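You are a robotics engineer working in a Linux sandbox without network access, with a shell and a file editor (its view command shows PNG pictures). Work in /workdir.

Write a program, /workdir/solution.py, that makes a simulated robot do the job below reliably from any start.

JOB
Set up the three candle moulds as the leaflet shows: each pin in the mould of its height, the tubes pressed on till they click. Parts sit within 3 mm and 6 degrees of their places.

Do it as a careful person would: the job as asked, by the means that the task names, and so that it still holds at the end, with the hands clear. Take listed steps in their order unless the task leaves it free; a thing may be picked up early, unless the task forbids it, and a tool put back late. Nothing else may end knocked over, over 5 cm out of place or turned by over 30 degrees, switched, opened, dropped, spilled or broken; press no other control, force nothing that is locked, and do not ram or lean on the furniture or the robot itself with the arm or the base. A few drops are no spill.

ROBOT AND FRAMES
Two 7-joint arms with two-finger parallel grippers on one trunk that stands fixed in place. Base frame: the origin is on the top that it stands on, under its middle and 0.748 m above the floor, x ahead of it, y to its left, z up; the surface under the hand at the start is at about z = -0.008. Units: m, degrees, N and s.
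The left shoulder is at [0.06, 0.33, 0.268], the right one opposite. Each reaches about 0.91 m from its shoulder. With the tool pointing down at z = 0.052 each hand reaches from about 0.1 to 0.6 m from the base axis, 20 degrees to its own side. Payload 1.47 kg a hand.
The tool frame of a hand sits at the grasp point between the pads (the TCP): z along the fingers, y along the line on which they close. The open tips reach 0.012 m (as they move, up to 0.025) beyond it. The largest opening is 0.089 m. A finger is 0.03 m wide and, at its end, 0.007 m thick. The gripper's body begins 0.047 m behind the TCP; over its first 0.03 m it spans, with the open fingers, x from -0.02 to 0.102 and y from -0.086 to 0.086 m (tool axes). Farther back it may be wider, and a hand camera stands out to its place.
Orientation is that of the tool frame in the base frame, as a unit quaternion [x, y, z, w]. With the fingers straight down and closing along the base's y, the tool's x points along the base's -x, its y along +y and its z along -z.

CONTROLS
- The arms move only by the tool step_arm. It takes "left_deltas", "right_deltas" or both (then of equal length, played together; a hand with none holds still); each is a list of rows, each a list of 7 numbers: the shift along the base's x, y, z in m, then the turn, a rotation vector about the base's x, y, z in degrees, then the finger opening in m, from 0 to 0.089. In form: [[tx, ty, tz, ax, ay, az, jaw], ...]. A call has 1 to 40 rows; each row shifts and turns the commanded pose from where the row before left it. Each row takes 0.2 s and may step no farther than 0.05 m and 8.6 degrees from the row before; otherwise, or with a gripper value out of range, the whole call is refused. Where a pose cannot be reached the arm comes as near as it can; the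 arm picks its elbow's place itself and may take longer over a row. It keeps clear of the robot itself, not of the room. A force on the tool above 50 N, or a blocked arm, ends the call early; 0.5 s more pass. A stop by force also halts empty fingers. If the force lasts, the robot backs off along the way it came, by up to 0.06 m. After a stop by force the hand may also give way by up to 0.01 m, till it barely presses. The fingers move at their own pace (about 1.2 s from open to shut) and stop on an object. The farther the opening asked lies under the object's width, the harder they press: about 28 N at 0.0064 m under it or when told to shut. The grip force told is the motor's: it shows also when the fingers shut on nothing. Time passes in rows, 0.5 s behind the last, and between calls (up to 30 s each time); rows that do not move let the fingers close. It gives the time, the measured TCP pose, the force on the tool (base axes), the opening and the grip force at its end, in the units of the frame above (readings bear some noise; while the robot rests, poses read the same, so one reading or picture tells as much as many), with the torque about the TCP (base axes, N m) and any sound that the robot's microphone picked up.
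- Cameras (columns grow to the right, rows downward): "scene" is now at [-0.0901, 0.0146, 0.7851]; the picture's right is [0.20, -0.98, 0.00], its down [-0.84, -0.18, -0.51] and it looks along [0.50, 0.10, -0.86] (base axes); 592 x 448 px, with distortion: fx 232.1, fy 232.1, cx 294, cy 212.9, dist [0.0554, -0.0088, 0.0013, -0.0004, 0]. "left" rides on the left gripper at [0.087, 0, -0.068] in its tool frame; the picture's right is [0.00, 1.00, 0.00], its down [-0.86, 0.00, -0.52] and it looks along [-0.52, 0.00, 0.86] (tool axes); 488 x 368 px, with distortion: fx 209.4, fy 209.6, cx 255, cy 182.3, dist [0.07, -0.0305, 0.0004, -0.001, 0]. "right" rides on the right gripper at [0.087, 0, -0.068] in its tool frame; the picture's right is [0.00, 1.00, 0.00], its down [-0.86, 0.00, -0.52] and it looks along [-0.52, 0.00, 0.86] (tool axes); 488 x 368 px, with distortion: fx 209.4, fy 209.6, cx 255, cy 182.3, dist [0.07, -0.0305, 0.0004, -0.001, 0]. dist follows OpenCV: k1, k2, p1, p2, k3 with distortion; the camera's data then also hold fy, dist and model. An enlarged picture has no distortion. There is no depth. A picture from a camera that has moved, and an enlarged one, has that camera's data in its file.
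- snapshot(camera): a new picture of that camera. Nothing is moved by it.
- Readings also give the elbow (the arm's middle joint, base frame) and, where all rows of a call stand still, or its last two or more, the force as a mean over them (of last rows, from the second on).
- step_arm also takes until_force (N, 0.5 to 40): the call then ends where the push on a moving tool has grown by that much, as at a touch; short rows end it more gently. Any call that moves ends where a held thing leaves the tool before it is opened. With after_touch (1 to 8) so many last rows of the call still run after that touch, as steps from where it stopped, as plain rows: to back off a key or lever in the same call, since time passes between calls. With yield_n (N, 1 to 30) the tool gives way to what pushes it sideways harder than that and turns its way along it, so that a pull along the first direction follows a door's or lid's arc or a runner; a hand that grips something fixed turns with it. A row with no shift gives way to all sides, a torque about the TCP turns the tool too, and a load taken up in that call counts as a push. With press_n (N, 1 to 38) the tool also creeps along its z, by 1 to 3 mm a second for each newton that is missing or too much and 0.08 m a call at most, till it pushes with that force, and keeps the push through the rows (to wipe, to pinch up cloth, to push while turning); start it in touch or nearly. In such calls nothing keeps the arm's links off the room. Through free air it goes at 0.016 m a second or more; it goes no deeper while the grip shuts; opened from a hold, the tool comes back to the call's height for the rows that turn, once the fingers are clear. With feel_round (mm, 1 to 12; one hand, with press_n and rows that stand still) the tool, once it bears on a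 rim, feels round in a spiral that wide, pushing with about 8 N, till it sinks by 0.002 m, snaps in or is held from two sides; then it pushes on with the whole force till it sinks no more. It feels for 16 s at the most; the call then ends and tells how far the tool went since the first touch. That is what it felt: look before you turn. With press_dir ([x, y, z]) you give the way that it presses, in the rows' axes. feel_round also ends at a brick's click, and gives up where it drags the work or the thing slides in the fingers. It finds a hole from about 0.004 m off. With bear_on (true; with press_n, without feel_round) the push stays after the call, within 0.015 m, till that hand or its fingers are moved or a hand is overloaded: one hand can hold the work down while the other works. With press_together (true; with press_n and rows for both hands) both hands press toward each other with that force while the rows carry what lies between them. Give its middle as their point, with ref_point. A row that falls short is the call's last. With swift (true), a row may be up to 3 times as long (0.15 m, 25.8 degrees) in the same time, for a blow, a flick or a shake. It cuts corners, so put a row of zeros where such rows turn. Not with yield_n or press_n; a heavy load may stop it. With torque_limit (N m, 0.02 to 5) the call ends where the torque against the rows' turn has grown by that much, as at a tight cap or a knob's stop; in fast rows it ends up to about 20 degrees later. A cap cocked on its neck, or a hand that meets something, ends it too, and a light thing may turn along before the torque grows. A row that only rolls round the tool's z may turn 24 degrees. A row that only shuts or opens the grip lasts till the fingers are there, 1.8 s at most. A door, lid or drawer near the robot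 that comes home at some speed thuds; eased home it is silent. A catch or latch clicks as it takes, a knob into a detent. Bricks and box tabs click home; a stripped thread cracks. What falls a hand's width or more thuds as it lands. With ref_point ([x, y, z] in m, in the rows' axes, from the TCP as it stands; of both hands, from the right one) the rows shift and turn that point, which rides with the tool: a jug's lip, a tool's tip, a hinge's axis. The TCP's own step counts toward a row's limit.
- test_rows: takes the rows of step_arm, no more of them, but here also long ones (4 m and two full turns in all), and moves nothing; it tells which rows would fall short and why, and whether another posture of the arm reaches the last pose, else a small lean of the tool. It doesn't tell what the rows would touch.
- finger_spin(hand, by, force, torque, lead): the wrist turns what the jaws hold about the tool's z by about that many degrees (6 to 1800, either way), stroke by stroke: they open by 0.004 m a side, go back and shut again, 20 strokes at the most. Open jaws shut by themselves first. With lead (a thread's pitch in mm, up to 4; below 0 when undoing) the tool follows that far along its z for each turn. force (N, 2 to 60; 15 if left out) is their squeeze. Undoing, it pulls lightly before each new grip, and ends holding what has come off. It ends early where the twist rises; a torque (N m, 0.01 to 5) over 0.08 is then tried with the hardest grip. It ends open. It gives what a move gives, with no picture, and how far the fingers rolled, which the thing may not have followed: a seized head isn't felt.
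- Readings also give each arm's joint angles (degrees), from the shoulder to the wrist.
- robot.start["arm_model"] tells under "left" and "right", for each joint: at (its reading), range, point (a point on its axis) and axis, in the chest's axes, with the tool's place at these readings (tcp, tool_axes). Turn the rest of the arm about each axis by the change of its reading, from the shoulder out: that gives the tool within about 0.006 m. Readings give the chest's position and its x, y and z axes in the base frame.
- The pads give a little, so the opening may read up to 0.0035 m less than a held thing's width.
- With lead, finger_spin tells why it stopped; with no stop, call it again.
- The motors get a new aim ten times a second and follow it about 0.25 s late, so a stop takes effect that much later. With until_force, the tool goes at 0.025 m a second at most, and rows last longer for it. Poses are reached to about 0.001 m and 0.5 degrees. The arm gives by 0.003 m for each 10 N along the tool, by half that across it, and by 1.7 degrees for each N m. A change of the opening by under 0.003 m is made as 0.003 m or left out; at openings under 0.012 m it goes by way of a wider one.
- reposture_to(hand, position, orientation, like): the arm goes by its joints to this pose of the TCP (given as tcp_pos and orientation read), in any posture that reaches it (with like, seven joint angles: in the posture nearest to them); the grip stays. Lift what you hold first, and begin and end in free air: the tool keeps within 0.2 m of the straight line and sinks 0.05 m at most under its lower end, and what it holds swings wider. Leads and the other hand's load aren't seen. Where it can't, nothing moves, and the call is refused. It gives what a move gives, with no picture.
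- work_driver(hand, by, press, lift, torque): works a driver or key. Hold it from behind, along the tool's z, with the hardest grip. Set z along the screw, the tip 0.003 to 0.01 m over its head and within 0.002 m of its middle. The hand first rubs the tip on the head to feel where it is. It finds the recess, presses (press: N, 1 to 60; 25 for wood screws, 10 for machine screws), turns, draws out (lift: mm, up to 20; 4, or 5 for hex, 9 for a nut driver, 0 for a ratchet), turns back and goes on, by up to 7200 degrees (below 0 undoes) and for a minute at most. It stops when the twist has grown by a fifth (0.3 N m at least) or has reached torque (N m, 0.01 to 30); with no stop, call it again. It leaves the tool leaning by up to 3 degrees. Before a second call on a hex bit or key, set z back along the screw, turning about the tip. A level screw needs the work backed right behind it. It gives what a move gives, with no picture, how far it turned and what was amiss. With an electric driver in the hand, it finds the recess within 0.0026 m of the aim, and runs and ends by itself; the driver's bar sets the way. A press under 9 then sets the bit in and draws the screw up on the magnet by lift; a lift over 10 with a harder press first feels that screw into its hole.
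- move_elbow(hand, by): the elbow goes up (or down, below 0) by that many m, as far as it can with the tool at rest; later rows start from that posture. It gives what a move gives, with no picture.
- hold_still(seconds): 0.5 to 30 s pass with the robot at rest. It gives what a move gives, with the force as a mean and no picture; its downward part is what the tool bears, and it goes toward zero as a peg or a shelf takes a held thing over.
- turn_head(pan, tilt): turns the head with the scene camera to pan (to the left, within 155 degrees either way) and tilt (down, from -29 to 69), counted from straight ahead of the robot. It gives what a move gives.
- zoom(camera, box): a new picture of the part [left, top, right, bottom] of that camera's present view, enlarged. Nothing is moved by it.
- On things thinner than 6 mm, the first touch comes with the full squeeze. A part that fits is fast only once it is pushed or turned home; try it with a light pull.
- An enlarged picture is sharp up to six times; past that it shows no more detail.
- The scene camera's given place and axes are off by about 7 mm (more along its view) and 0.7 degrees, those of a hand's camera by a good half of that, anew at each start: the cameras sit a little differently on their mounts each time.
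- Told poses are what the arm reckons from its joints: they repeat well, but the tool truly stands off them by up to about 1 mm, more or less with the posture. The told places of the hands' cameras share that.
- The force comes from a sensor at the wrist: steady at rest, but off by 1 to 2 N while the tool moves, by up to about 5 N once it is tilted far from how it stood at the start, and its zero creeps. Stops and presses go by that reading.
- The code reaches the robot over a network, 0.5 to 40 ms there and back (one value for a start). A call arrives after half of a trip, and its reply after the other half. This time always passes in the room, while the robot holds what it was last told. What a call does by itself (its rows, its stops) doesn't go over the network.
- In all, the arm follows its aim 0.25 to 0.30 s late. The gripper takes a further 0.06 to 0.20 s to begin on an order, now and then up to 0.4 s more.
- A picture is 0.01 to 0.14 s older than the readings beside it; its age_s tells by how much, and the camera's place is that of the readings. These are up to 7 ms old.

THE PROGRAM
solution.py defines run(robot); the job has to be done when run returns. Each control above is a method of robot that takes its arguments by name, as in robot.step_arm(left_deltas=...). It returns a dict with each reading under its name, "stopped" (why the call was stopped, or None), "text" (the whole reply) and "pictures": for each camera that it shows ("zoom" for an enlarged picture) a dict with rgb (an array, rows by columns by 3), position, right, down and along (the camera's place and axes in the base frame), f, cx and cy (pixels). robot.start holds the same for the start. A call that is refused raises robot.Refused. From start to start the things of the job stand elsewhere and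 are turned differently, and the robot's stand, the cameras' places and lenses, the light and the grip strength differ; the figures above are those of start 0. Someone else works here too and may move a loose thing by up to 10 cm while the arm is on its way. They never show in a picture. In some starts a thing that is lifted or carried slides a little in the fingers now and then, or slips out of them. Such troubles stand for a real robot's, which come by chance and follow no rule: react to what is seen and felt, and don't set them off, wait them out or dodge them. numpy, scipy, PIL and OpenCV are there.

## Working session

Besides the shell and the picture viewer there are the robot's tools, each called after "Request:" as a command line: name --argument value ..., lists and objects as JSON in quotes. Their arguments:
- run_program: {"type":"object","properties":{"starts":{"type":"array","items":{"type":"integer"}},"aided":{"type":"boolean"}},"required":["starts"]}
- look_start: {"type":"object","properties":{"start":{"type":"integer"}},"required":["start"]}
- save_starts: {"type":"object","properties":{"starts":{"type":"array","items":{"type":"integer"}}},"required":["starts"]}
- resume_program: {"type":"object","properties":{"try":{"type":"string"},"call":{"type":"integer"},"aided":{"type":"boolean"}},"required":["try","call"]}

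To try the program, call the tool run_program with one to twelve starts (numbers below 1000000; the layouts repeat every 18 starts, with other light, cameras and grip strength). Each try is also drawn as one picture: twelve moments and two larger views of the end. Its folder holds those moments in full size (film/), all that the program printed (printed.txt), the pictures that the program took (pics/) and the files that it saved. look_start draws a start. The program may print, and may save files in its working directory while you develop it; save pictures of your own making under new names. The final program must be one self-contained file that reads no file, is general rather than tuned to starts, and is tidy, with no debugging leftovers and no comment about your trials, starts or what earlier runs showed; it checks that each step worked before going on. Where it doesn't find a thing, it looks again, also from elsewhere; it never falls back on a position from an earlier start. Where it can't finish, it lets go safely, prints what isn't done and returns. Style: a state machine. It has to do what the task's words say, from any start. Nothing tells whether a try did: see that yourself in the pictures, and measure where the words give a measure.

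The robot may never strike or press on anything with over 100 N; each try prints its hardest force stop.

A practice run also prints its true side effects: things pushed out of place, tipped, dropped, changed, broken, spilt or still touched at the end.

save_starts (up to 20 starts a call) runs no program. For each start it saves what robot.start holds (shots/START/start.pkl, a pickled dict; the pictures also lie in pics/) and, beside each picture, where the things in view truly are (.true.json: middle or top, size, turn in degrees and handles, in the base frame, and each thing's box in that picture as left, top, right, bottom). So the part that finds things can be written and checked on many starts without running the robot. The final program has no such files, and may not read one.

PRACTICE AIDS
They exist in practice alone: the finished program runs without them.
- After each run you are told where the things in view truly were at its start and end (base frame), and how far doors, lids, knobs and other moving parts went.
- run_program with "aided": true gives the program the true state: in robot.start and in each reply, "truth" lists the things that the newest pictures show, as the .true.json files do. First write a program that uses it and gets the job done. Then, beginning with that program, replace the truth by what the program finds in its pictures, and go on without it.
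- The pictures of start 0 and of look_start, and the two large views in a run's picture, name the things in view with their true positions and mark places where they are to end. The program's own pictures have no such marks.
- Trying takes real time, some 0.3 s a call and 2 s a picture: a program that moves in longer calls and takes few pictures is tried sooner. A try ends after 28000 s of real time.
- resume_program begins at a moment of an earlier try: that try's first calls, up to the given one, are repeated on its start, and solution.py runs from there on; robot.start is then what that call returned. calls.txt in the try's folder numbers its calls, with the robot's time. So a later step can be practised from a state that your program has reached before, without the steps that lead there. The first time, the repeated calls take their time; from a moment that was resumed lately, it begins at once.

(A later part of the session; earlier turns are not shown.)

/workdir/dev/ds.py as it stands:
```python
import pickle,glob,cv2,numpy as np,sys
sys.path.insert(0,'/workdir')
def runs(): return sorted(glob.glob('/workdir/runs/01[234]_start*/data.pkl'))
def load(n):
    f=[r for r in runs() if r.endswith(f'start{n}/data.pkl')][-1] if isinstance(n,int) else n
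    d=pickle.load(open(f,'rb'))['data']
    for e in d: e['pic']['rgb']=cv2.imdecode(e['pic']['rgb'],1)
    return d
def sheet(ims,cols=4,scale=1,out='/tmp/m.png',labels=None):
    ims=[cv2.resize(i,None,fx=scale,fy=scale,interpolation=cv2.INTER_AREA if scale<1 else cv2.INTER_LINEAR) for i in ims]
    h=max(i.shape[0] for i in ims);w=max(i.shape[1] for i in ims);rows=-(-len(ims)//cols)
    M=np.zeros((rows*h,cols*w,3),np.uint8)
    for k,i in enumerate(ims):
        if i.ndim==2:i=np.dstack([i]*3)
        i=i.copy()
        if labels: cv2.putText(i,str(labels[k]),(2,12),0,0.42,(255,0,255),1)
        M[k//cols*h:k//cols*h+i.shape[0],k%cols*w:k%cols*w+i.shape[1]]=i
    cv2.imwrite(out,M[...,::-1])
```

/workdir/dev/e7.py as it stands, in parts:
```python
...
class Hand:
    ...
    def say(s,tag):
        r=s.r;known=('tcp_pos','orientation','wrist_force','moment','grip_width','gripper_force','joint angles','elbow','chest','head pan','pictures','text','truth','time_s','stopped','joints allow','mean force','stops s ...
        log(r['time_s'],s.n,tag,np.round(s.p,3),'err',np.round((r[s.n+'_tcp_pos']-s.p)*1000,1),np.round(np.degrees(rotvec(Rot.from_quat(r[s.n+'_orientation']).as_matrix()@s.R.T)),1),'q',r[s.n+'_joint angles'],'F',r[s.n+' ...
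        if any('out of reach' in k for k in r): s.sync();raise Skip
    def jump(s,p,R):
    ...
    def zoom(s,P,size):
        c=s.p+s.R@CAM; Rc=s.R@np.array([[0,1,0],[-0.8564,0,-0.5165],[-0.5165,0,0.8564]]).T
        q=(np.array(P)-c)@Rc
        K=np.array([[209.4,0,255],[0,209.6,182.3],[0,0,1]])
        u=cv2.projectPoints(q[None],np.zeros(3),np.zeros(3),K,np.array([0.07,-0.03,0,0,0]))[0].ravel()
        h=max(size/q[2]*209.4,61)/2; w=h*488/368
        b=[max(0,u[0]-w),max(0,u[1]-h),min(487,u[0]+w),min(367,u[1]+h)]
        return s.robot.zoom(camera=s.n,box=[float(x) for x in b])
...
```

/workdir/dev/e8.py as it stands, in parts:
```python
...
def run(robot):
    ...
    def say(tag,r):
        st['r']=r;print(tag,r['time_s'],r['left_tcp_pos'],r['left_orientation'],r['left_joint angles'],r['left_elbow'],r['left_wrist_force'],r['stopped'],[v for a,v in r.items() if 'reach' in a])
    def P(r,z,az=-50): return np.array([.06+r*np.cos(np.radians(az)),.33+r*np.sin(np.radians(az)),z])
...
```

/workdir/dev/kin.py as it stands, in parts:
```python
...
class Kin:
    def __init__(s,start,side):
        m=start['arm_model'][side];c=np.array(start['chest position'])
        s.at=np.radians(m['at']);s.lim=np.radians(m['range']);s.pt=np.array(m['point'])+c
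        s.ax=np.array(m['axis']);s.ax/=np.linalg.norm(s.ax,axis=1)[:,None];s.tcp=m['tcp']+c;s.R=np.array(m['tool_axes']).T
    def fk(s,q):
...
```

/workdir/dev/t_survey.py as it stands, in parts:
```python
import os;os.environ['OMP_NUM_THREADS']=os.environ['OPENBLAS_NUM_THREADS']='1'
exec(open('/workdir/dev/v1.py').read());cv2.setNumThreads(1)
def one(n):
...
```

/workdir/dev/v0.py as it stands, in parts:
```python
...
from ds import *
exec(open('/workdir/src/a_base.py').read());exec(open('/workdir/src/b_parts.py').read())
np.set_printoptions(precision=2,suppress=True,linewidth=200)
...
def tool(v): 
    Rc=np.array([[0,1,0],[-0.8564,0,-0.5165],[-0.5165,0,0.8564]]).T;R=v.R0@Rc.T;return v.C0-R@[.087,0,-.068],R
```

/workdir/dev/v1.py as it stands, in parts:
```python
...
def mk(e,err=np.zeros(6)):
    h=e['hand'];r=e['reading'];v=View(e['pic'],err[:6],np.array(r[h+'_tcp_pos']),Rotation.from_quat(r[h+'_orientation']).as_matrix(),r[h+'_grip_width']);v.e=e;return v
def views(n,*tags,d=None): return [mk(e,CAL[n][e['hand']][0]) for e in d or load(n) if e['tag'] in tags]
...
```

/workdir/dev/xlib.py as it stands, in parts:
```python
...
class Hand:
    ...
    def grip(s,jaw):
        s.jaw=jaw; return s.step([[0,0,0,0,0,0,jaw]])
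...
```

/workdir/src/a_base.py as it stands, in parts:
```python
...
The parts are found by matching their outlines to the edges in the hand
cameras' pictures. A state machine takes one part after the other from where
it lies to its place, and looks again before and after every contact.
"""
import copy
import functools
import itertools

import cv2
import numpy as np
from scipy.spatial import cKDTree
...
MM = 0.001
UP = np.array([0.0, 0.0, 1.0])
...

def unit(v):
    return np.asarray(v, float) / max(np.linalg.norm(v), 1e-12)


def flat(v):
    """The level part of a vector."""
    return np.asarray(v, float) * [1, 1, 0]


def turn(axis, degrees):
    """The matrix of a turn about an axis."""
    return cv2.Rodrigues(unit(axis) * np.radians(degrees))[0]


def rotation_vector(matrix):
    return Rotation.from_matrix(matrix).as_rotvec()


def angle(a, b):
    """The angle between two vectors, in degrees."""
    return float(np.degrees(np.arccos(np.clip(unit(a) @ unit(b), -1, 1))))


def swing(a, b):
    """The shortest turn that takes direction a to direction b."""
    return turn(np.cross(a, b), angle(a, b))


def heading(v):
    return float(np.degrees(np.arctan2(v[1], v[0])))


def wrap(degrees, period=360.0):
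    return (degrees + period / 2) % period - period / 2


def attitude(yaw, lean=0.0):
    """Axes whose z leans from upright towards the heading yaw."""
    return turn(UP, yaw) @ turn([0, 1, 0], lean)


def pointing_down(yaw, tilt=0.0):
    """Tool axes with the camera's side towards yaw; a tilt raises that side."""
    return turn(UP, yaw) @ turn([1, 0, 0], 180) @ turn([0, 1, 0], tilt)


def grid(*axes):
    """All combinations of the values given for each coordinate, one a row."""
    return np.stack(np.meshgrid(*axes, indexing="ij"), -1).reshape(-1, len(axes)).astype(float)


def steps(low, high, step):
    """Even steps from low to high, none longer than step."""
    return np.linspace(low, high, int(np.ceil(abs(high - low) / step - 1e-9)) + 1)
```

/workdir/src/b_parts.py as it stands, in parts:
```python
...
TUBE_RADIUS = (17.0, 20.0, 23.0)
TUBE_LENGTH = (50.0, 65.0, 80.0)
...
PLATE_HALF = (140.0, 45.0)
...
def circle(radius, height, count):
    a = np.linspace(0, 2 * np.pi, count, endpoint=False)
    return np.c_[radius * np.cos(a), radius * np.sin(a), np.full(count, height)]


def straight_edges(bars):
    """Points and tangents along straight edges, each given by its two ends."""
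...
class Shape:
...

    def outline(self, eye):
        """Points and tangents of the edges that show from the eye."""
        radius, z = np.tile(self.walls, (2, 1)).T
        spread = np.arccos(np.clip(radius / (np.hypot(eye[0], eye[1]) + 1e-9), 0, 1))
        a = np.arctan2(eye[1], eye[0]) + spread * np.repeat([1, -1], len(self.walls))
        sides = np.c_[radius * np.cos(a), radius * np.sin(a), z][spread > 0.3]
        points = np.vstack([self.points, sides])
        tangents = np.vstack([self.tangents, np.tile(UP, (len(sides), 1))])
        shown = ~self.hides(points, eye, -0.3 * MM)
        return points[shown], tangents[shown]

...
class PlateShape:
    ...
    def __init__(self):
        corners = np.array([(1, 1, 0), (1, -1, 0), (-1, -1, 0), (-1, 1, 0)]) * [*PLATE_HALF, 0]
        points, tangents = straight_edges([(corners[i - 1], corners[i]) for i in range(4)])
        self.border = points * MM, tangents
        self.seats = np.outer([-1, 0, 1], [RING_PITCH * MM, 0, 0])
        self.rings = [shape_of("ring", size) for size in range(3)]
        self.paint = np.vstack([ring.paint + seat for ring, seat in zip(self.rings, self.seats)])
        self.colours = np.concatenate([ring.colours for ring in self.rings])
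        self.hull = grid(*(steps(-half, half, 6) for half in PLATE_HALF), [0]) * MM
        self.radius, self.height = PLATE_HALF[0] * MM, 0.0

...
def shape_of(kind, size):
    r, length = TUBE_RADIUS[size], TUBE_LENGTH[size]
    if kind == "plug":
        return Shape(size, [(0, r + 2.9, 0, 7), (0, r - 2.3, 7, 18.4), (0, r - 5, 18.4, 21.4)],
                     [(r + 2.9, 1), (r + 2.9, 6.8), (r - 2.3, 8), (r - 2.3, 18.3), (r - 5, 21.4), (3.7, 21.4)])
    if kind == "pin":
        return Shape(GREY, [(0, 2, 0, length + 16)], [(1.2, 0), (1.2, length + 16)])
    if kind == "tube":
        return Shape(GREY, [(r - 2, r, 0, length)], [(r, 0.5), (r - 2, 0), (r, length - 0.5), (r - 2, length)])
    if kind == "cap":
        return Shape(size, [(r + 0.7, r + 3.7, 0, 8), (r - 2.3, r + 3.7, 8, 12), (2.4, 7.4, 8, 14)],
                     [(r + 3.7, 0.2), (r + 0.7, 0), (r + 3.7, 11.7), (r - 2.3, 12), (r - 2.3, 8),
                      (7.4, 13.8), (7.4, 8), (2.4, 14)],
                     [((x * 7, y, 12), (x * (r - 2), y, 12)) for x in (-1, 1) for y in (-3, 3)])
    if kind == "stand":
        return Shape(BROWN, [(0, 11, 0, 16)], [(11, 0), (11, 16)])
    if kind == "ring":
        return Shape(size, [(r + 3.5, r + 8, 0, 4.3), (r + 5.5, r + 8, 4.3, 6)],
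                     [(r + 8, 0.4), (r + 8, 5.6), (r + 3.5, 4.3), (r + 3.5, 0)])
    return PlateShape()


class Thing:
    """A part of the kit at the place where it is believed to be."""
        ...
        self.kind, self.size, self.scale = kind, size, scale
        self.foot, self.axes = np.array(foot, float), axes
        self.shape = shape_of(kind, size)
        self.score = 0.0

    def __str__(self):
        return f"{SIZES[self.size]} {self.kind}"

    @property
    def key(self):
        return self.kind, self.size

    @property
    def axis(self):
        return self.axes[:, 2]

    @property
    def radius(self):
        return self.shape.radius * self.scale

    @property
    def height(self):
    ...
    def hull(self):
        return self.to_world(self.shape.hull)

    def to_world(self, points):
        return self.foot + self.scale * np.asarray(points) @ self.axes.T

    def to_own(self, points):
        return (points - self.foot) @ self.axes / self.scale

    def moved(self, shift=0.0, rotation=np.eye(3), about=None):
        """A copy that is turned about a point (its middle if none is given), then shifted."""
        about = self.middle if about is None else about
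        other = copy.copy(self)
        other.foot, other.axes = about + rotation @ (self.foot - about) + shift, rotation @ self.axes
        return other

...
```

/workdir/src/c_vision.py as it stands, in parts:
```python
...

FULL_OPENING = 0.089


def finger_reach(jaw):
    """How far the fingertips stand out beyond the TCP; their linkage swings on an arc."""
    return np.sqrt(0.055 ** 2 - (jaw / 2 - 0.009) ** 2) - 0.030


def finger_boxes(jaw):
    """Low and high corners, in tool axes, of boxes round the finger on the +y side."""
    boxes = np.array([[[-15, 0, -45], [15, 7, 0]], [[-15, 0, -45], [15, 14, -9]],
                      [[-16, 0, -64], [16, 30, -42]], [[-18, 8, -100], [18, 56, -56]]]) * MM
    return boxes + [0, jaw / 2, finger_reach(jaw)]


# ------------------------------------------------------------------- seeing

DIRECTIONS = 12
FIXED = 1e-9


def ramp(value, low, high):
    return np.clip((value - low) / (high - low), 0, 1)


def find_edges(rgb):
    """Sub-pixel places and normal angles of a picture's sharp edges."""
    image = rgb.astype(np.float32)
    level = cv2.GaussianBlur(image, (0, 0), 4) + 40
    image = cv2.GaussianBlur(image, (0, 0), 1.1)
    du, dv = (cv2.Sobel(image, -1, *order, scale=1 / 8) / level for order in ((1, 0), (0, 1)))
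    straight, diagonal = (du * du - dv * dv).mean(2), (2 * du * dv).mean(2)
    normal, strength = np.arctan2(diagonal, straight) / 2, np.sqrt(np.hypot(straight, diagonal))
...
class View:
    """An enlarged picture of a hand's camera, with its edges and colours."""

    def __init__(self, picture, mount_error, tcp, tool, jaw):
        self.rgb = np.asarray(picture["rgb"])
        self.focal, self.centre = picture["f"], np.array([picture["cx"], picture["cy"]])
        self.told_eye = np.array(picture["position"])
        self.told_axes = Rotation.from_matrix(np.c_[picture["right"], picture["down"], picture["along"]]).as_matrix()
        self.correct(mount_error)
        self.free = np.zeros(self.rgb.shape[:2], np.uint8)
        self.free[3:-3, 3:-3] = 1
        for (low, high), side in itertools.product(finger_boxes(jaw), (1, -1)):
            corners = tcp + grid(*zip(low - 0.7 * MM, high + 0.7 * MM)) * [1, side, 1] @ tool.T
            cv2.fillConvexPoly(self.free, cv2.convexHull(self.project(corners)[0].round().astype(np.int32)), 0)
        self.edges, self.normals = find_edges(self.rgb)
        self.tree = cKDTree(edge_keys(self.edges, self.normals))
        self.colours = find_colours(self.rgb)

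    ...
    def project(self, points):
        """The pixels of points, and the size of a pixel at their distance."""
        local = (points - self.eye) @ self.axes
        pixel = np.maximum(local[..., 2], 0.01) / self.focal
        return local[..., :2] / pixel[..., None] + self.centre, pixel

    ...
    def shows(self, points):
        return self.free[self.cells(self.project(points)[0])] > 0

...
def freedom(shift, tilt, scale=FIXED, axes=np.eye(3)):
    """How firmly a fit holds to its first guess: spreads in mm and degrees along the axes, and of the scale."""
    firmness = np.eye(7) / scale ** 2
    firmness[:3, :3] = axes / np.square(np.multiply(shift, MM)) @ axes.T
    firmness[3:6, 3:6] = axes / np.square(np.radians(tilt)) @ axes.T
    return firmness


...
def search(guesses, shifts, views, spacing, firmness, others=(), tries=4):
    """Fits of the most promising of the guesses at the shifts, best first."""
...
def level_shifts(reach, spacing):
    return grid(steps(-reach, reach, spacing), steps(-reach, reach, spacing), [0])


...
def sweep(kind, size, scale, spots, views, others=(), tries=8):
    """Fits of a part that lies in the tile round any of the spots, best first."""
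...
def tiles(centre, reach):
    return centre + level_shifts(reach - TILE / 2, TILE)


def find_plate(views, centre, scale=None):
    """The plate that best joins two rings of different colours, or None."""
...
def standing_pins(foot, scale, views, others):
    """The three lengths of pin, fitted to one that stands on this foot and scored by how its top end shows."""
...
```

View /tmp/m.png

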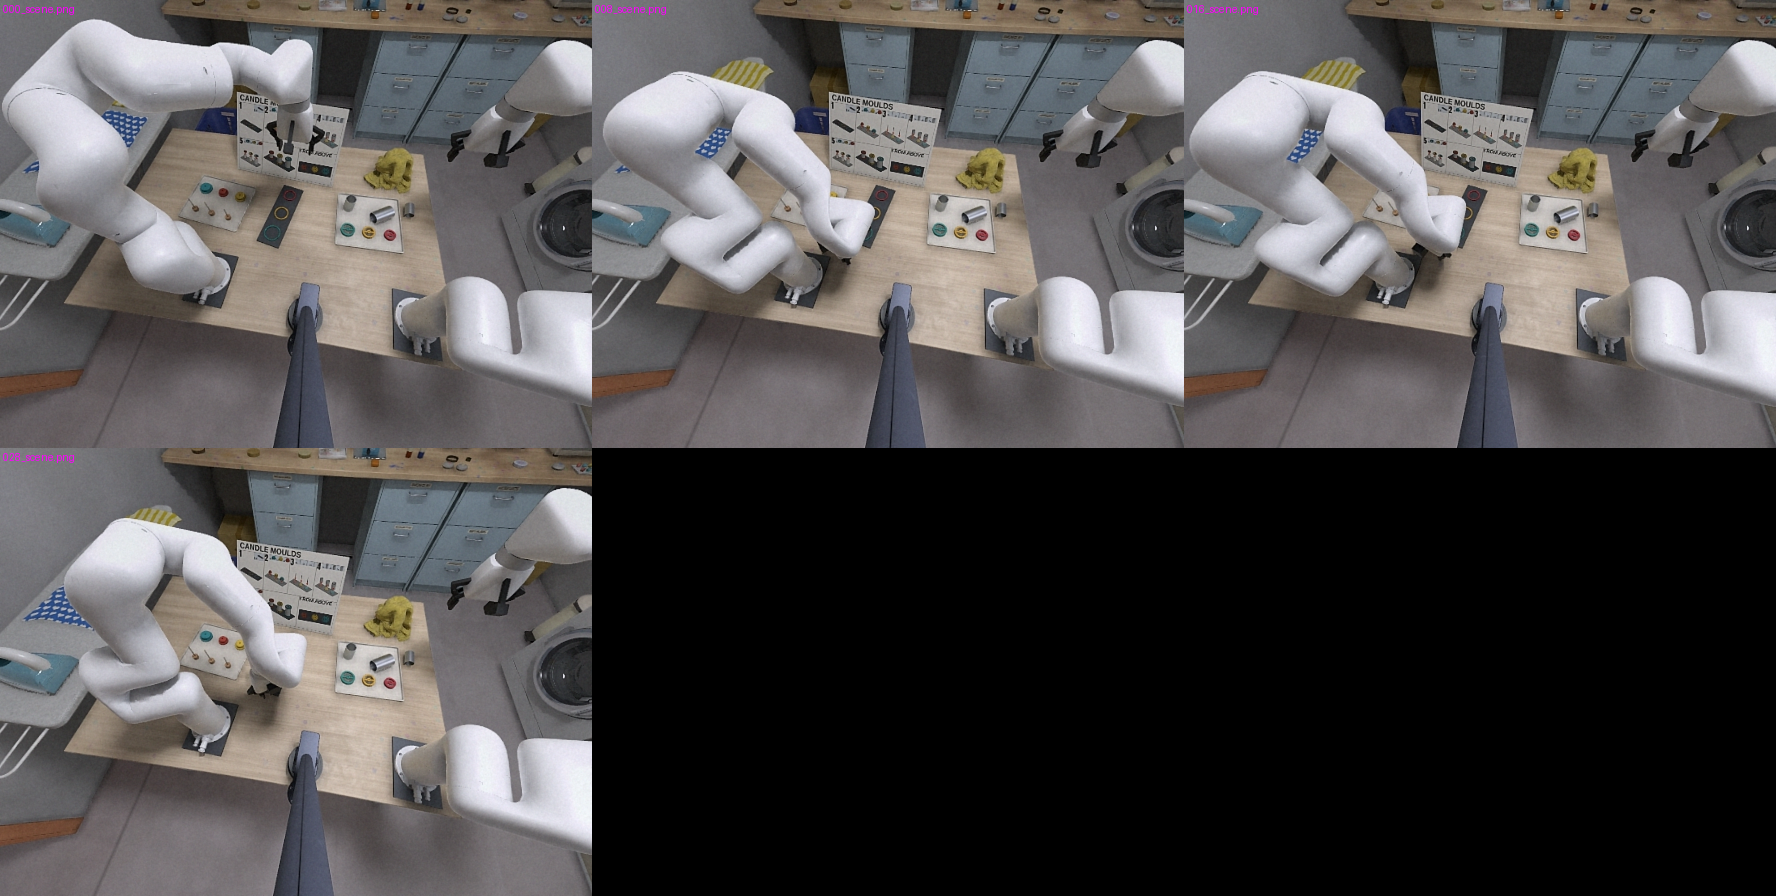

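```bash
cd /workdir
python3 - <<'E'
import re
p='/workdir/src/a_base.py';s=open(p).read()
s=s.replace("import copy\nimport functools\nimport itertools\n","import copy\nimport enum\nimport functools\nimport itertools\nfrom typing import NamedTuple\n")
s=s.replace('''def swing(a, b):''','''def turn_between(first, second):
    """The turn from one set of axes to another, as a rotation vector in degrees."""
    return np.degrees(rotation_vector(second @ first.T))


def swing(a, b):''')
s=s.replace('''def unit(v):
    return np.asarray(v, float) / max(np.linalg.norm(v), 1e-12)
''','''def length(v):
    return float(np.linalg.norm(v))


def unit(v):
    return np.asarray(v, float) / max(length(v), 1e-12)
''')
open(p,'w').write(s)
p='/workdir/src/b_parts.py';s=open(p).read()
s=s.replace("r, length = TUBE_RADIUS[size], TUBE_LENGTH[size]","r, tall = TUBE_RADIUS[size], TUBE_LENGTH[size]")
s=s.replace("length + 16","tall + 16").replace("0, length)]","0, tall)]").replace("length - 0.5","tall - 0.5").replace("(r - 2, length)","(r - 2, tall)")
s=s.replace('''    def outline(self, eye):
        points, tangents = self.shape.outline(self.to_own(eye))''','''    def reversed(self):
        """A copy that is turned end for end."""
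        return self.moved(0, turn(self.axes[:, 0], 180))

    def outline(self, eye):
        points, tangents = self.shape.outline(self.to_own(eye))''')
s=s.replace('''    def to_world(self, points):''','''    @property
    def lies(self):
        """Whether it is on its side."""
        return abs(self.axis[2]) < 0.75

    def to_world(self, points):''')
open(p,'w').write(s)
p='/workdir/src/c_vision.py';s=open(p).read()
s=s.replace('''FULL_OPENING = 0.089

''','''FULL_OPENING = 0.089

# Low and high corners, in tool axes, of boxes round the gripper's body, its camera and the wrist.
BODY_BOXES = np.array([[[-40, -65, -160], [40, 65, -60]], [[20, -50, -130], [115, 50, -47]],
                       [[-50, -50, -300], [50, 50, -150]]]) * MM


class Pose(NamedTuple):
    """The place and the axes of a tool."""

    tcp: np.ndarray
    axes: np.ndarray

    def shifted(self, shift):
        return Pose(self.tcp + shift, self.axes)

    def backed(self, distance):
        return self.shifted(-distance * self.axes[:, 2])

    def no_lower(self, height):
        return self.shifted(UP * max(height - self.tcp[2], 0))

    def turned(self, degrees):
        return Pose(self.tcp, turn(UP, degrees) @ self.axes)

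    def to_world(self, thing):
        return thing.moved(self.tcp, self.axes, np.zeros(3))

    def to_tool(self, thing):
        return thing.moved(-self.tcp, self.axes.T, self.tcp)

''')
s=s.replace('''    """Low and high corners, in tool axes, of boxes round the finger on the +y side."""''','''    """Low and high corners, in tool axes, of boxes round the fingers."""''')
s=s.replace('''    return boxes + [0, jaw / 2, finger_reach(jaw)]
''','''    boxes += [0, jaw / 2, finger_reach(jaw)]
    return np.vstack([boxes, np.sort(boxes * [1, -1, 1], axis=1)])


def corners(box):
    return grid(*box.T)
''')
s=s.replace("def __init__(self, picture, mount_error, tcp, tool, jaw):","def __init__(self, picture, mount_error, pose, jaw):")
s=s.replace('''        for (low, high), side in itertools.product(finger_boxes(jaw), (1, -1)):
            corners = tcp + grid(*zip(low - 0.7 * MM, high + 0.7 * MM)) * [1, side, 1] @ tool.T
            cv2.fillConvexPoly(self.free, cv2.convexHull(self.project(corners)[0].round().astype(np.int32)), 0)
''','''        for box in finger_boxes(jaw) + [[-0.7 * MM], [0.7 * MM]]:
            pixels = self.project(pose.tcp + corners(box) @ pose.axes.T)[0]
            cv2.fillConvexPoly(self.free, cv2.convexHull(pixels.round().astype(np.int32)), 0)
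''')
open(p,'w').write(s)
p='/workdir/src/b_parts.py';s=open(p).read()
s=s.replace('''        corners = np.array([(1, 1, 0), (1, -1, 0), (-1, -1, 0), (-1, 1, 0)]) * [*PLATE_HALF, 0]
        points, tangents = straight_edges([(corners[i - 1], corners[i]) for i in range(4)])''','''        ends = np.array([(1, 1, 0), (1, -1, 0), (-1, -1, 0), (-1, 1, 0)]) * [*PLATE_HALF, 0]
        points, tangents = straight_edges([(ends[i - 1], ends[i]) for i in range(4)])''')
open(p,'w').write(s)
p='/workdir/dev/v1.py';s=open(p).read()
s=s.replace("np.array(r[h+'_tcp_pos']),Rotation.from_quat(r[h+'_orientation']).as_matrix(),","Pose(np.array(r[h+'_tcp_pos']),Rotation.from_quat(r[h+'_orientation']).as_matrix()),")
open(p,'w').write(s)
E
cat > src/d_arm.py <<'E'


# --------------------------------------------------------------------- arms

class Trouble(Exception):
    """A step has not worked out."""


class OutOfReach(Trouble):
    """The arm cannot take a pose."""


# The usual posture, then two with the wrist turned over, which reach close to the arm's own column.
POSTURES = np.radians([[0, 0, 0, 120, 0, 57, 0], [46, -20, -35, 160, 155, -40, 0], [-46, -20, 35, 160, -155, -40, 0]])


class Arm:
    """The kinematics of one arm."""

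    def __init__(self, start, side):
        model, chest = start["arm_model"][side], np.array(start["chest position"])
        self.home = np.radians(model["at"])
        self.limits = np.radians(np.add(model["range"], np.outer([6, 6, 6, 3, 6, 6, 12], [1, -1]))).T
        self.points = model["point"] + chest
        self.directions = [unit(axis) for axis in model["axis"]]
        self.tool = Pose(model["tcp"] + chest, np.transpose(model["tool_axes"]))
        self.shoulder = self.points[0]

    def azimuth(self, point):
        return heading(point - self.shoulder)

    def forward(self, joints):
        """The tool's pose, and how it shifts and turns with each joint."""
        rotation, shift, points, directions = np.eye(3), np.zeros(3), [], []
        for direction, point, change in zip(self.directions, self.points, joints - self.home):
            points.append(rotation @ point + shift)
            directions.append(rotation @ direction)
            own = cv2.Rodrigues(direction * change)[0]
            rotation, shift = rotation @ own, shift + rotation @ (point - own @ point)
        pose = Pose(rotation @ self.tool.tcp + shift, rotation @ self.tool.axes)
        return pose, np.c_[np.cross(directions, pose.tcp - points), directions].T

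    def settle(self, pose, joints, kept):
        """Joint angles near the given ones that reach the pose, changing the kept joints least; or None."""
        wanted, weights = joints, np.repeat([1, 0.3], 3)
        for count in range(60):
            reached, rates = self.forward(joints)
            rates = rates * weights[:, None]
            error = np.r_[pose.tcp - reached.tcp, rotation_vector(pose.axes @ reached.axes.T)] * weights
            damping = 1e-3 if count < 15 else 1e-5
            step = np.linalg.solve(rates.T @ rates + damping * np.diag(kept + 1),
                                   rates.T @ error + damping * kept * (wanted - joints))
            joints = np.clip(joints + step / max(np.abs(step).max() / 0.4, 1), *self.limits)
            if count > 15 and np.abs(step).max() < 1e-3:
                break
        return joints if length(error) < MM else None

    def solve(self, pose, posture):
        """Joint angles that reach the pose in one of the postures, or None."""
        sense = self.directions[0][2]
        joints = posture.copy()
        joints[0] += sense * np.radians(self.azimuth(pose.backed(0.25).tcp))
        twist = self.forward(joints)[0].axes.T @ pose.axes
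        joints[6] = sense * np.arctan2(twist[1, 0] - twist[0, 1], twist[0, 0] + twist[1, 1])
        return self.settle(pose, joints, np.array([0, 0, posture[4] == 0, 0, 1, 0, 0]))

    def postures(self, *poses):
        """The postures in which all the poses are reached."""
        return (posture for posture in POSTURES if all(self.solve(pose, posture) is not None for pose in poses))

    def reaches(self, *poses):
        return next(self.postures(*poses), None) is not None


class Hand:
    """One arm's gripper and camera."""

    def __init__(self, robot, side):
        self.robot, self.side = robot, side
        self.outward = 1 if side == "left" else -1
        self.arm = Arm(robot.start, side)
        self.jaw, self.parked = FULL_OPENING, False
        self.held, self.held_width = None, 0.0
        self.clicks = 0
        self.read(robot.start)
        self.lens = robot.start["pictures"][side]
        self.eye = (self.lens["position"] - self.pose.tcp) @ self.pose.axes
        self.eye_axes = self.pose.axes.T @ np.c_[self.lens["right"], self.lens["down"], self.lens["along"]]
        self.mount_error = np.zeros(6)

    def read(self, reply):
        tcp, orientation, joints, force = (np.array(reply[f"{self.side}_{name}"], float)
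                                           for name in ("tcp_pos", "orientation", "joint angles", "wrist_force"))
        self.pose = Pose(tcp, Rotation.from_quat(orientation).as_matrix())
        self.joints, self.force = np.radians(joints), force
        self.width, self.squeeze = reply[f"{self.side}_grip_width"], reply[f"{self.side}_gripper_force"]
        self.stopped = reply["stopped"] or ""
        self.listen(reply)

    def listen(self, reply):
        self.clicks += any(sound in str(reply.get("heard")) for sound in ("snap", "click"))

    @property
    def load(self):
        """The held part, in the base frame."""
        return self.pose.to_world(self.held)

    def boxes(self, jaw=None):
        """Boxes, in tool axes, round the gripper and what it holds."""
        load = [[self.held.hull.min(0), self.held.hull.max(0)]] if self.held else np.zeros((0, 2, 3))
        return np.vstack([finger_boxes(self.width if jaw is None else jaw), BODY_BOXES, load])

    def look(self, point, span):
        """An enlarged picture that takes in about the span round the point."""
        lens = self.lens
        ray = ((point - self.pose.tcp) @ self.pose.axes - self.eye) @ self.eye_axes
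        height, width = lens["rgb"].shape[:2]
        last = np.array([width - 1, height - 1])
        half = np.clip(span / ray[2] * lens["f"] / height, 1 / 6, 0.9) * last / 2
        middle = np.clip(lens["f"] * ray[:2] / ray[2] + [lens["cx"], lens["cy"]], half, last - half)
        reply = self.robot.zoom(camera=self.side, box=np.r_[middle - half, middle + half].round(1).tolist())
        self.listen(reply)
        return View(reply["pictures"]["zoom"], self.mount_error, self.pose, self.width)

    def viewpoint(self, point, yaw):
        """A pose whose camera looks down on the point from high up on the side given by yaw."""
        axes = pointing_down(yaw, -12)
        return Pose(point + 0.42 * attitude(yaw, 28)[:, 2] - axes @ self.eye, axes)

    def play(self, rows, **options):
        rows = [[*map(float, row), float(self.jaw)] for row in rows]
        reply = self.robot.step_arm(**{f"{self.side}_deltas": rows}, **options)
        self.read(reply)
        if any("out of reach" in name for name in reply):
            raise OutOfReach(f"the {self.side} arm fell short")

    def rows_through(self, poses, pace):
        rows = []
        for first, second in zip([self.pose, *poses], poses):
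            shift, rotation = second.tcp - first.tcp, turn_between(first.axes, second.axes)
            count = int(max(length(shift) / pace, length(rotation) / 8)) + 1
            rows += [np.r_[shift, rotation] / count] * count
        return rows if len(rows) <= 40 else self.rows_through(poses, 1.3 * pace)

    def move(self, *poses, pace=0.03):
        """Goes through the poses in straight lines."""
        self.play(self.rows_through(poses, pace))
        interrupted = self.stopped
        self.check_hold()
        if "left the tool" in interrupted:
            self.play(self.rows_through(poses[-1:], pace))
            interrupted = self.stopped
        if interrupted:
            raise Trouble(f"the {self.side} hand met something")

    def feel(self, *poses, pace=0.004):
        """Goes through the poses slowly, and tells whether it has stopped at a touch."""
        self.play(self.rows_through(poses, pace), until_force=4.0)
        touched = "force" in self.stopped
        self.check_hold()
        return touched

    def swing_to(self, pose, joints):
        """Goes to the pose by the joints, and tells whether the robot has done so."""
        try:
            self.read(self.robot.reposture_to(hand=self.side, position=pose.tcp.tolist(), like=np.degrees(joints).tolist(),
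                                              orientation=Rotation.from_matrix(pose.axes).as_quat().tolist()))
        except self.robot.Refused:
            return False
        self.check_hold()
        if length(self.pose.tcp - pose.tcp) > 0.01:
            raise Trouble(f"the {self.side} hand stopped on its way")
        return True

    def push(self, force, unloaded, depth):
        """From a touch, pushes down till the force is reached, something clicks or it has sunk by the depth.

        It gives way sideways, and takes the load off again at the end.
        """
        start, clicks, ordered = self.pose.tcp, self.clicks, np.zeros(3)
        for _ in range(24):
            load = self.force - unloaded
            if load[2] > force or self.clicks > clicks or start[2] - self.pose.tcp[2] > depth:
                break
            shift = np.r_[np.clip(0.4 * load[:2], -2, 2), -np.clip(0.7 * (force - load[2]) + 1, 1.5, 3)] * MM
            self.play([np.r_[shift, 0, 0, 0], np.zeros(6)])
            ordered += shift
        deepest = self.pose
        self.play(self.rows_through([deepest.shifted(deepest.tcp - start - ordered)], 0.01))
        self.check_hold()
        return deepest

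    def set_jaw(self, jaw):
        if abs(jaw - self.jaw) > 0.5 * MM:
            self.jaw = min(jaw, FULL_OPENING)
            self.play([np.zeros(6)])

    def take(self, part, width):
        """Closes the fingers on a part that is this wide between them; plugs are soft and get a light grip."""
        self.set_jaw(width - 8 * MM if part.kind == "plug" else 0.0)
        if not max(width - 4.5 * MM, width / 2) < self.width < width + 2.5 * MM:
            return False
        part = self.pose.to_tool(part)
        self.held = part.moved([0, -part.middle[1], 0], swing(part.axis, part.axis * [1, 0, 1]))
        self.held_width = self.width
        return True

    def release(self):
        self.held = None
        self.set_jaw(self.width + 16 * MM)

    def check_hold(self):
        if self.held and (self.squeeze < 3 or "left the tool" in self.stopped):
            self.read(self.robot.hold_still(seconds=1.5))
        if self.held and self.width < self.held_width - 2.5 * MM:
            raise Dropped(self)


class Dropped(Trouble):
    """A part is no longer between the fingers."""

    def __init__(self, hand):
        super().__init__(f"the {hand.held} slipped out of the {hand.side} hand")
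        self.part, hand.held = hand.load, None
E
```

```text
(no output)
```

```bash
cd /workdir && cat > src/e_bench.py <<'E'


# -------------------------------------------------------------------- bench

SEEN = 0.25
REGION = 0.2
LEAFLET_HEIGHT = 0.28
TRAY_RIM = 13 * MM


def gaps(boxes, pose, points):
    """The least distance from the points to each of a tool's boxes; below zero inside."""
    local = (points - pose.tcp) @ pose.axes
    beyond = np.maximum(boxes[:, None, 0] - local, local - boxes[:, None, 1])
    return (np.linalg.norm(np.maximum(beyond, 0), axis=2) + np.minimum(beyond.max(2), 0)).min(1)


def apart(first, second):
    """The level distance between the middles of two things."""
    return length(flat(first.middle - second.middle))


def righted(part):
    """The part with its upper end as its top if both ends are alike, and plumb if it nearly is."""
    if part.kind in ("pin", "tube") and part.axis[2] < 0:
        part = part.reversed()
    plumb = UP * np.sign(part.axis[2])
    if angle(part.axis, plumb) < 6:
        return part.moved(0, swing(part.axis, plumb), part.foot if part.kind == "pin" else None)
    return part


class Bench:
    """What is known of the things on the table."""

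    def __init__(self, arms):
        self.plate, self.stands, self.parts, self.mounted = None, [], {}, set()
        self.table = 0.0
        self.back = 0.35
        posts = [(flat(arm.shoulder), 0.07) for arm in arms] + [([0.03, 0, 0], 0.045)]
        self.posts = np.vstack([circle(radius, z, 24) + foot for foot, radius in posts for z in steps(0, 0.2, 0.02)])

    def things(self, *but):
        return [thing for thing in [*self.parts.values(), *self.stands] if thing not in but]

    def loose(self):
        return [part for key, part in self.parts.items() if key not in self.mounted]

    def obstacles(self, *but):
        return np.vstack([self.posts] + [thing.hull for thing in self.things(*but)])

    def place(self, kind, size):
        """A part where the leaflet shows it."""
        height = {"ring": 0, "plug": 0.5, "pin": 7.5, "tube": 8, "cap": TUBE_LENGTH[size] - 1}[kind] * MM
        plate = self.plate
        return Thing(kind, size, plate.to_world(plate.shape.seats[size] + UP * height), plate.axes, plate.scale)

    def base(self, kind, size):
        """What a part goes on."""
        return self.place("ring", size) if kind == "plug" else self.parts["tube" if kind == "cap" else "plug", size]

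    def holders(self):
        """The things that a pin may stand in."""
        return [thing for thing in self.things() if thing.kind in ("stand", "plug") and thing.axis[2] > 0.9]

    def holder(self, part):
        if part.kind == "pin" and not part.lies:
            return next((holder for holder in self.holders() if apart(holder, part) < 0.01), None)
        return None

    def free_holders(self):
        taken = [self.holder(part) for part in self.parts.values()]
        return [holder for holder in self.holders() if holder not in taken]

    def update(self, old, new):
        """Notes where a thing has been seen; a pin that stands in it goes with it."""
        for key, part in self.parts.items():
            if part is old:
                self.parts[key] = new
            elif part.kind == "pin" and old.kind in ("stand", "plug") and apart(part, old) < 0.01:
                self.parts[key] = part.moved(flat(new.middle - part.foot))
        self.stands = [new if stand is old else stand for stand in self.stands]

    def move_plate(self, plate):
        """Notes where the plate has been seen; what is mounted on it goes with it."""
        for key in self.mounted:
            self.parts[key] = self.parts[key].moved(plate.foot - self.plate.foot, plate.axes @ self.plate.axes.T,
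                                                    self.plate.foot)
        self.plate = plate
        self.table = plate.foot[2] - PLATE_THICKNESS * MM * plate.scale

    def sight(self, thing, views, reach=12 * MM, hiding=()):
        """The thing as the views show it near its last place, or None."""
        spins = range(-20, 21, 10) if thing.lies else range(-60, 61, 20) if thing.kind == "cap" else [0]
        guesses = [thing.moved(0, turn(UP, spin)) for spin in spins]
        tilt = 3 if thing.kind in KINDS else FIXED
        best = search(guesses, level_shifts(reach, 3 * MM), views, 3 * MM, freedom((9, 9, 1), (tilt, tilt, 20)),
                      [*self.things(thing), *hiding], tries=2)[0]
        return best if best.score > SEEN else None

    def follow(self, part, views, reach):
        """Looks for a loose part near its last place, and tells whether it is there."""
        anchor = self.holder(part) or part
        seen = self.sight(anchor, views, reach)
        if seen:
            self.update(anchor, seen)
        return seen is not None

    def identify(self, centre, views, keys):
        """Looks for these parts in the region round the centre."""
        plate, others = self.plate, self.things()
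        spots = [*tiles(flat(centre) + UP * (self.table + 2 * MM), REGION),
                 *(spot for spot in plate.to_world(grid(steps(-0.12, 0.12, TILE), [0], [2 * MM]))
                   if length(flat(spot - centre)) < REGION)]
        found = [part for key in keys if key[0] != "pin" for part in sweep(*key, plate.scale, spots, views, others)]
        if any(kind == "pin" for kind, _ in keys):
            for stand in sweep("stand", 0, plate.scale, spots, views):
                if stand.score > 0.6 * SEEN and all(apart(stand, other) > 0.02 for other in self.stands):
                    self.stands.append(stand)
            for holder in self.free_holders():
                floor = holder.to_world(UP * (7 * MM if holder.kind == "plug" else 0))
                found += standing_pins(floor, plate.scale, views, self.things())
        for part in sorted(found, key=lambda part: -part.score):
            doubles = [other for other in self.parts.values()
                       if other.kind == part.kind and apart(part, other) < max(0.8 * (part.radius + other.radius), 0.01)]
            if part.score > SEEN and part.key in keys and part.key not in self.parts and not doubles:
                self.parts[part.key] = part

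    def room_behind(self, boxes, pose):
        """How far the boxes keep from the leaflet and from what else lies behind the work."""
        x, _, z = (pose.tcp + np.vstack([corners(box) for box in boxes]) @ pose.axes.T - UP * self.table).T
        return np.maximum(self.back + 0.7 * z - x, z - LEAFLET_HEIGHT).min()

    def is_clear(self, boxes, poses):
        """Whether the boxes pass well clear of everything in all the poses."""
        obstacles, ends = self.obstacles(), np.vstack([corners(box) for box in boxes])
        return all(pose.tcp[2] + (ends @ pose.axes[2]).min() > self.table + 0.035 and self.room_behind(boxes, pose) > 0
                   and gaps(boxes, pose, obstacles).min() > 0.016 for pose in poses)

    def awkwardness(self, hand, pose, jaw, obstacles):
        """A cost that grows as the hand comes close to things, and a little with its turn."""
        boxes = np.vstack([finger_boxes(jaw), BODY_BOXES])
        crowding = np.exp(-np.maximum(gaps(boxes, pose, obstacles), -0.02) / (5 * MM))
        return (crowding[:-len(BODY_BOXES)].sum() + 4 * crowding[-len(BODY_BOXES):].sum()
                + 0.5 * np.exp(-self.room_behind(boxes, pose) / 0.015)
                + length(turn_between(hand.pose.axes, pose.axes)) / 3000)


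# ------------------------------------------------------------------- grasps

class Grasp(NamedTuple):
    pose: Pose
    width: float
    opening: float


def end_grasp(part, axes, spare=16 * MM):
    """The grasp with these tool axes on the end of the part that faces the tool."""
    by_top = axes[:, 2] @ part.axis < 0
    width = 2 * part.scale * part.shape.solids[1, 1] if part.kind == "plug" and by_top else 2 * part.radius
    depth = 20 * MM if part.kind in ("pin", "tube") else 10.5 * MM * part.scale
    tips = part.top - part.axis * depth if by_top else part.foot + part.axis * depth
    return Grasp(Pose(tips, axes).backed(finger_reach(width)), width, width + spare)


def side_grasp(part, inset, table, spare):
    """The grasp from above on a lying part, near its foot, which leaves its top to the other hand."""
    width, point = 2 * part.radius, part.foot + part.axis * inset
    tips = point - UP * np.clip(point[2] - table - TRAY_RIM, 4 * MM, 8 * MM)
    return Grasp(Pose(tips, pointing_down(heading(-part.axis))).backed(finger_reach(width)), width, width + spare)


def grasps(part, table):
    """The ways of taking a part from above."""
    part = righted(part)
    spares = np.array([20] if part.kind == "pin" else [16, 11, 6]) * MM
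    if not part.lies:
        return [end_grasp(part, pointing_down(yaw), spare) for yaw in range(0, 360, 15) for spare in spares]
    ends = [part, part.reversed()] if part.kind in ("pin", "tube") else [part]
    insets = steps(max(part.height - 42 * MM, 5 * MM), 5 * MM, 12 * MM)
    return [side_grasp(end, inset, table, spare) for end in ends for inset in insets for spare in spares]


def difference(first, second):
    """How far two poses are apart, in mm and degrees taken together."""
    return length(first.tcp - second.tcp) / MM + length(turn_between(first.axes, second.axes))


def placing(held, place, axes):
    """The pose, turned as little as may be from the axes, that brings a held part to the place."""
    axes = swing(axes @ held.axis, place.axis) @ axes
    if held.kind == "cap":
        axes = turn(UP, wrap(heading(place.axes[:, 0]) - heading(axes @ held.axes[:, 0]), 180)) @ axes
    return Pose(place.foot - axes @ held.foot, axes)


def sight_load(hand, view):
    """Corrects, from a view, how the part sits between the hand's fingers."""
    load, (tcp, axes) = hand.load, hand.pose
    pads = tcp + axes[:, 2] * 0.014
    firmness = freedom((2, 0.5, 1.5), (1, 3, 15) if abs(hand.held.axis[2]) > 0.75 else (15, 3, 1), axes=axes)
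    near = fit(load, [view], firmness, 2.5 * MM, pivot=pads)
    if load.kind != "pin":
        guesses = [load.moved(0, turn(axes[:, 1], tilt), pads) for tilt in range(-24, 25, 8)]
        shifts = grid(steps(-12, 12, 3), [0], steps(-6, 15, 3)) * MM @ axes.T
        slid = search(guesses, shifts, [view], 3 * MM, freedom((9, 0.5, 9), (1, 9, 15), axes=axes), tries=2)[0]
        near = slid if slid.score > 1.2 * near.score else near
    if near.score > SEEN:
        hand.held = hand.pose.to_tool(near)
E
cat > src/f_job.py <<'E'


# ---------------------------------------------------------------------- job

SETBACKS_ALLOWED = 6
KEYS = list(itertools.product(KINDS, range(3)))


class State(enum.Enum):
    SURVEY = enum.auto()
    CHOOSE = enum.auto()
    FIND = enum.auto()
    PICK = enum.auto()
    HAND_OVER = enum.auto()
    MOUNT = enum.auto()
    PRESS = enum.auto()
    VERIFY = enum.auto()
    LET_GO = enum.auto()
    FINAL_CHECK = enum.auto()
    WITHDRAW = enum.auto()
    DONE = enum.auto()


class Job:
    """The state machine. Each state is a method of the same name, which returns the next state."""

    def __init__(self, robot):
        self.hands = self.left, self.right = Hand(robot, "left"), Hand(robot, "right")
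        self.bench = Bench([hand.arm for hand in self.hands])
        self.hand, self.key = self.left, None
        self.surveyed, self.checked = False, set()
        self.last_seen, self.failed_grasps = {}, []
        self.setbacks = dict.fromkeys([None, *KEYS], 0)

    def run(self):
        state = State.SURVEY
        while state is not State.DONE:
            try:
                state = getattr(self, state.name.lower())()
            except Trouble as trouble:
                print(f"Setback in {state.name}: {trouble}.")
                self.setbacks[self.key] += 1
                if isinstance(trouble, Dropped):
                    self.last_seen[trouble.part.key] = trouble.part.middle
                state = {State.LET_GO: State.CHOOSE, State.WITHDRAW: State.DONE}.get(state, State.LET_GO)
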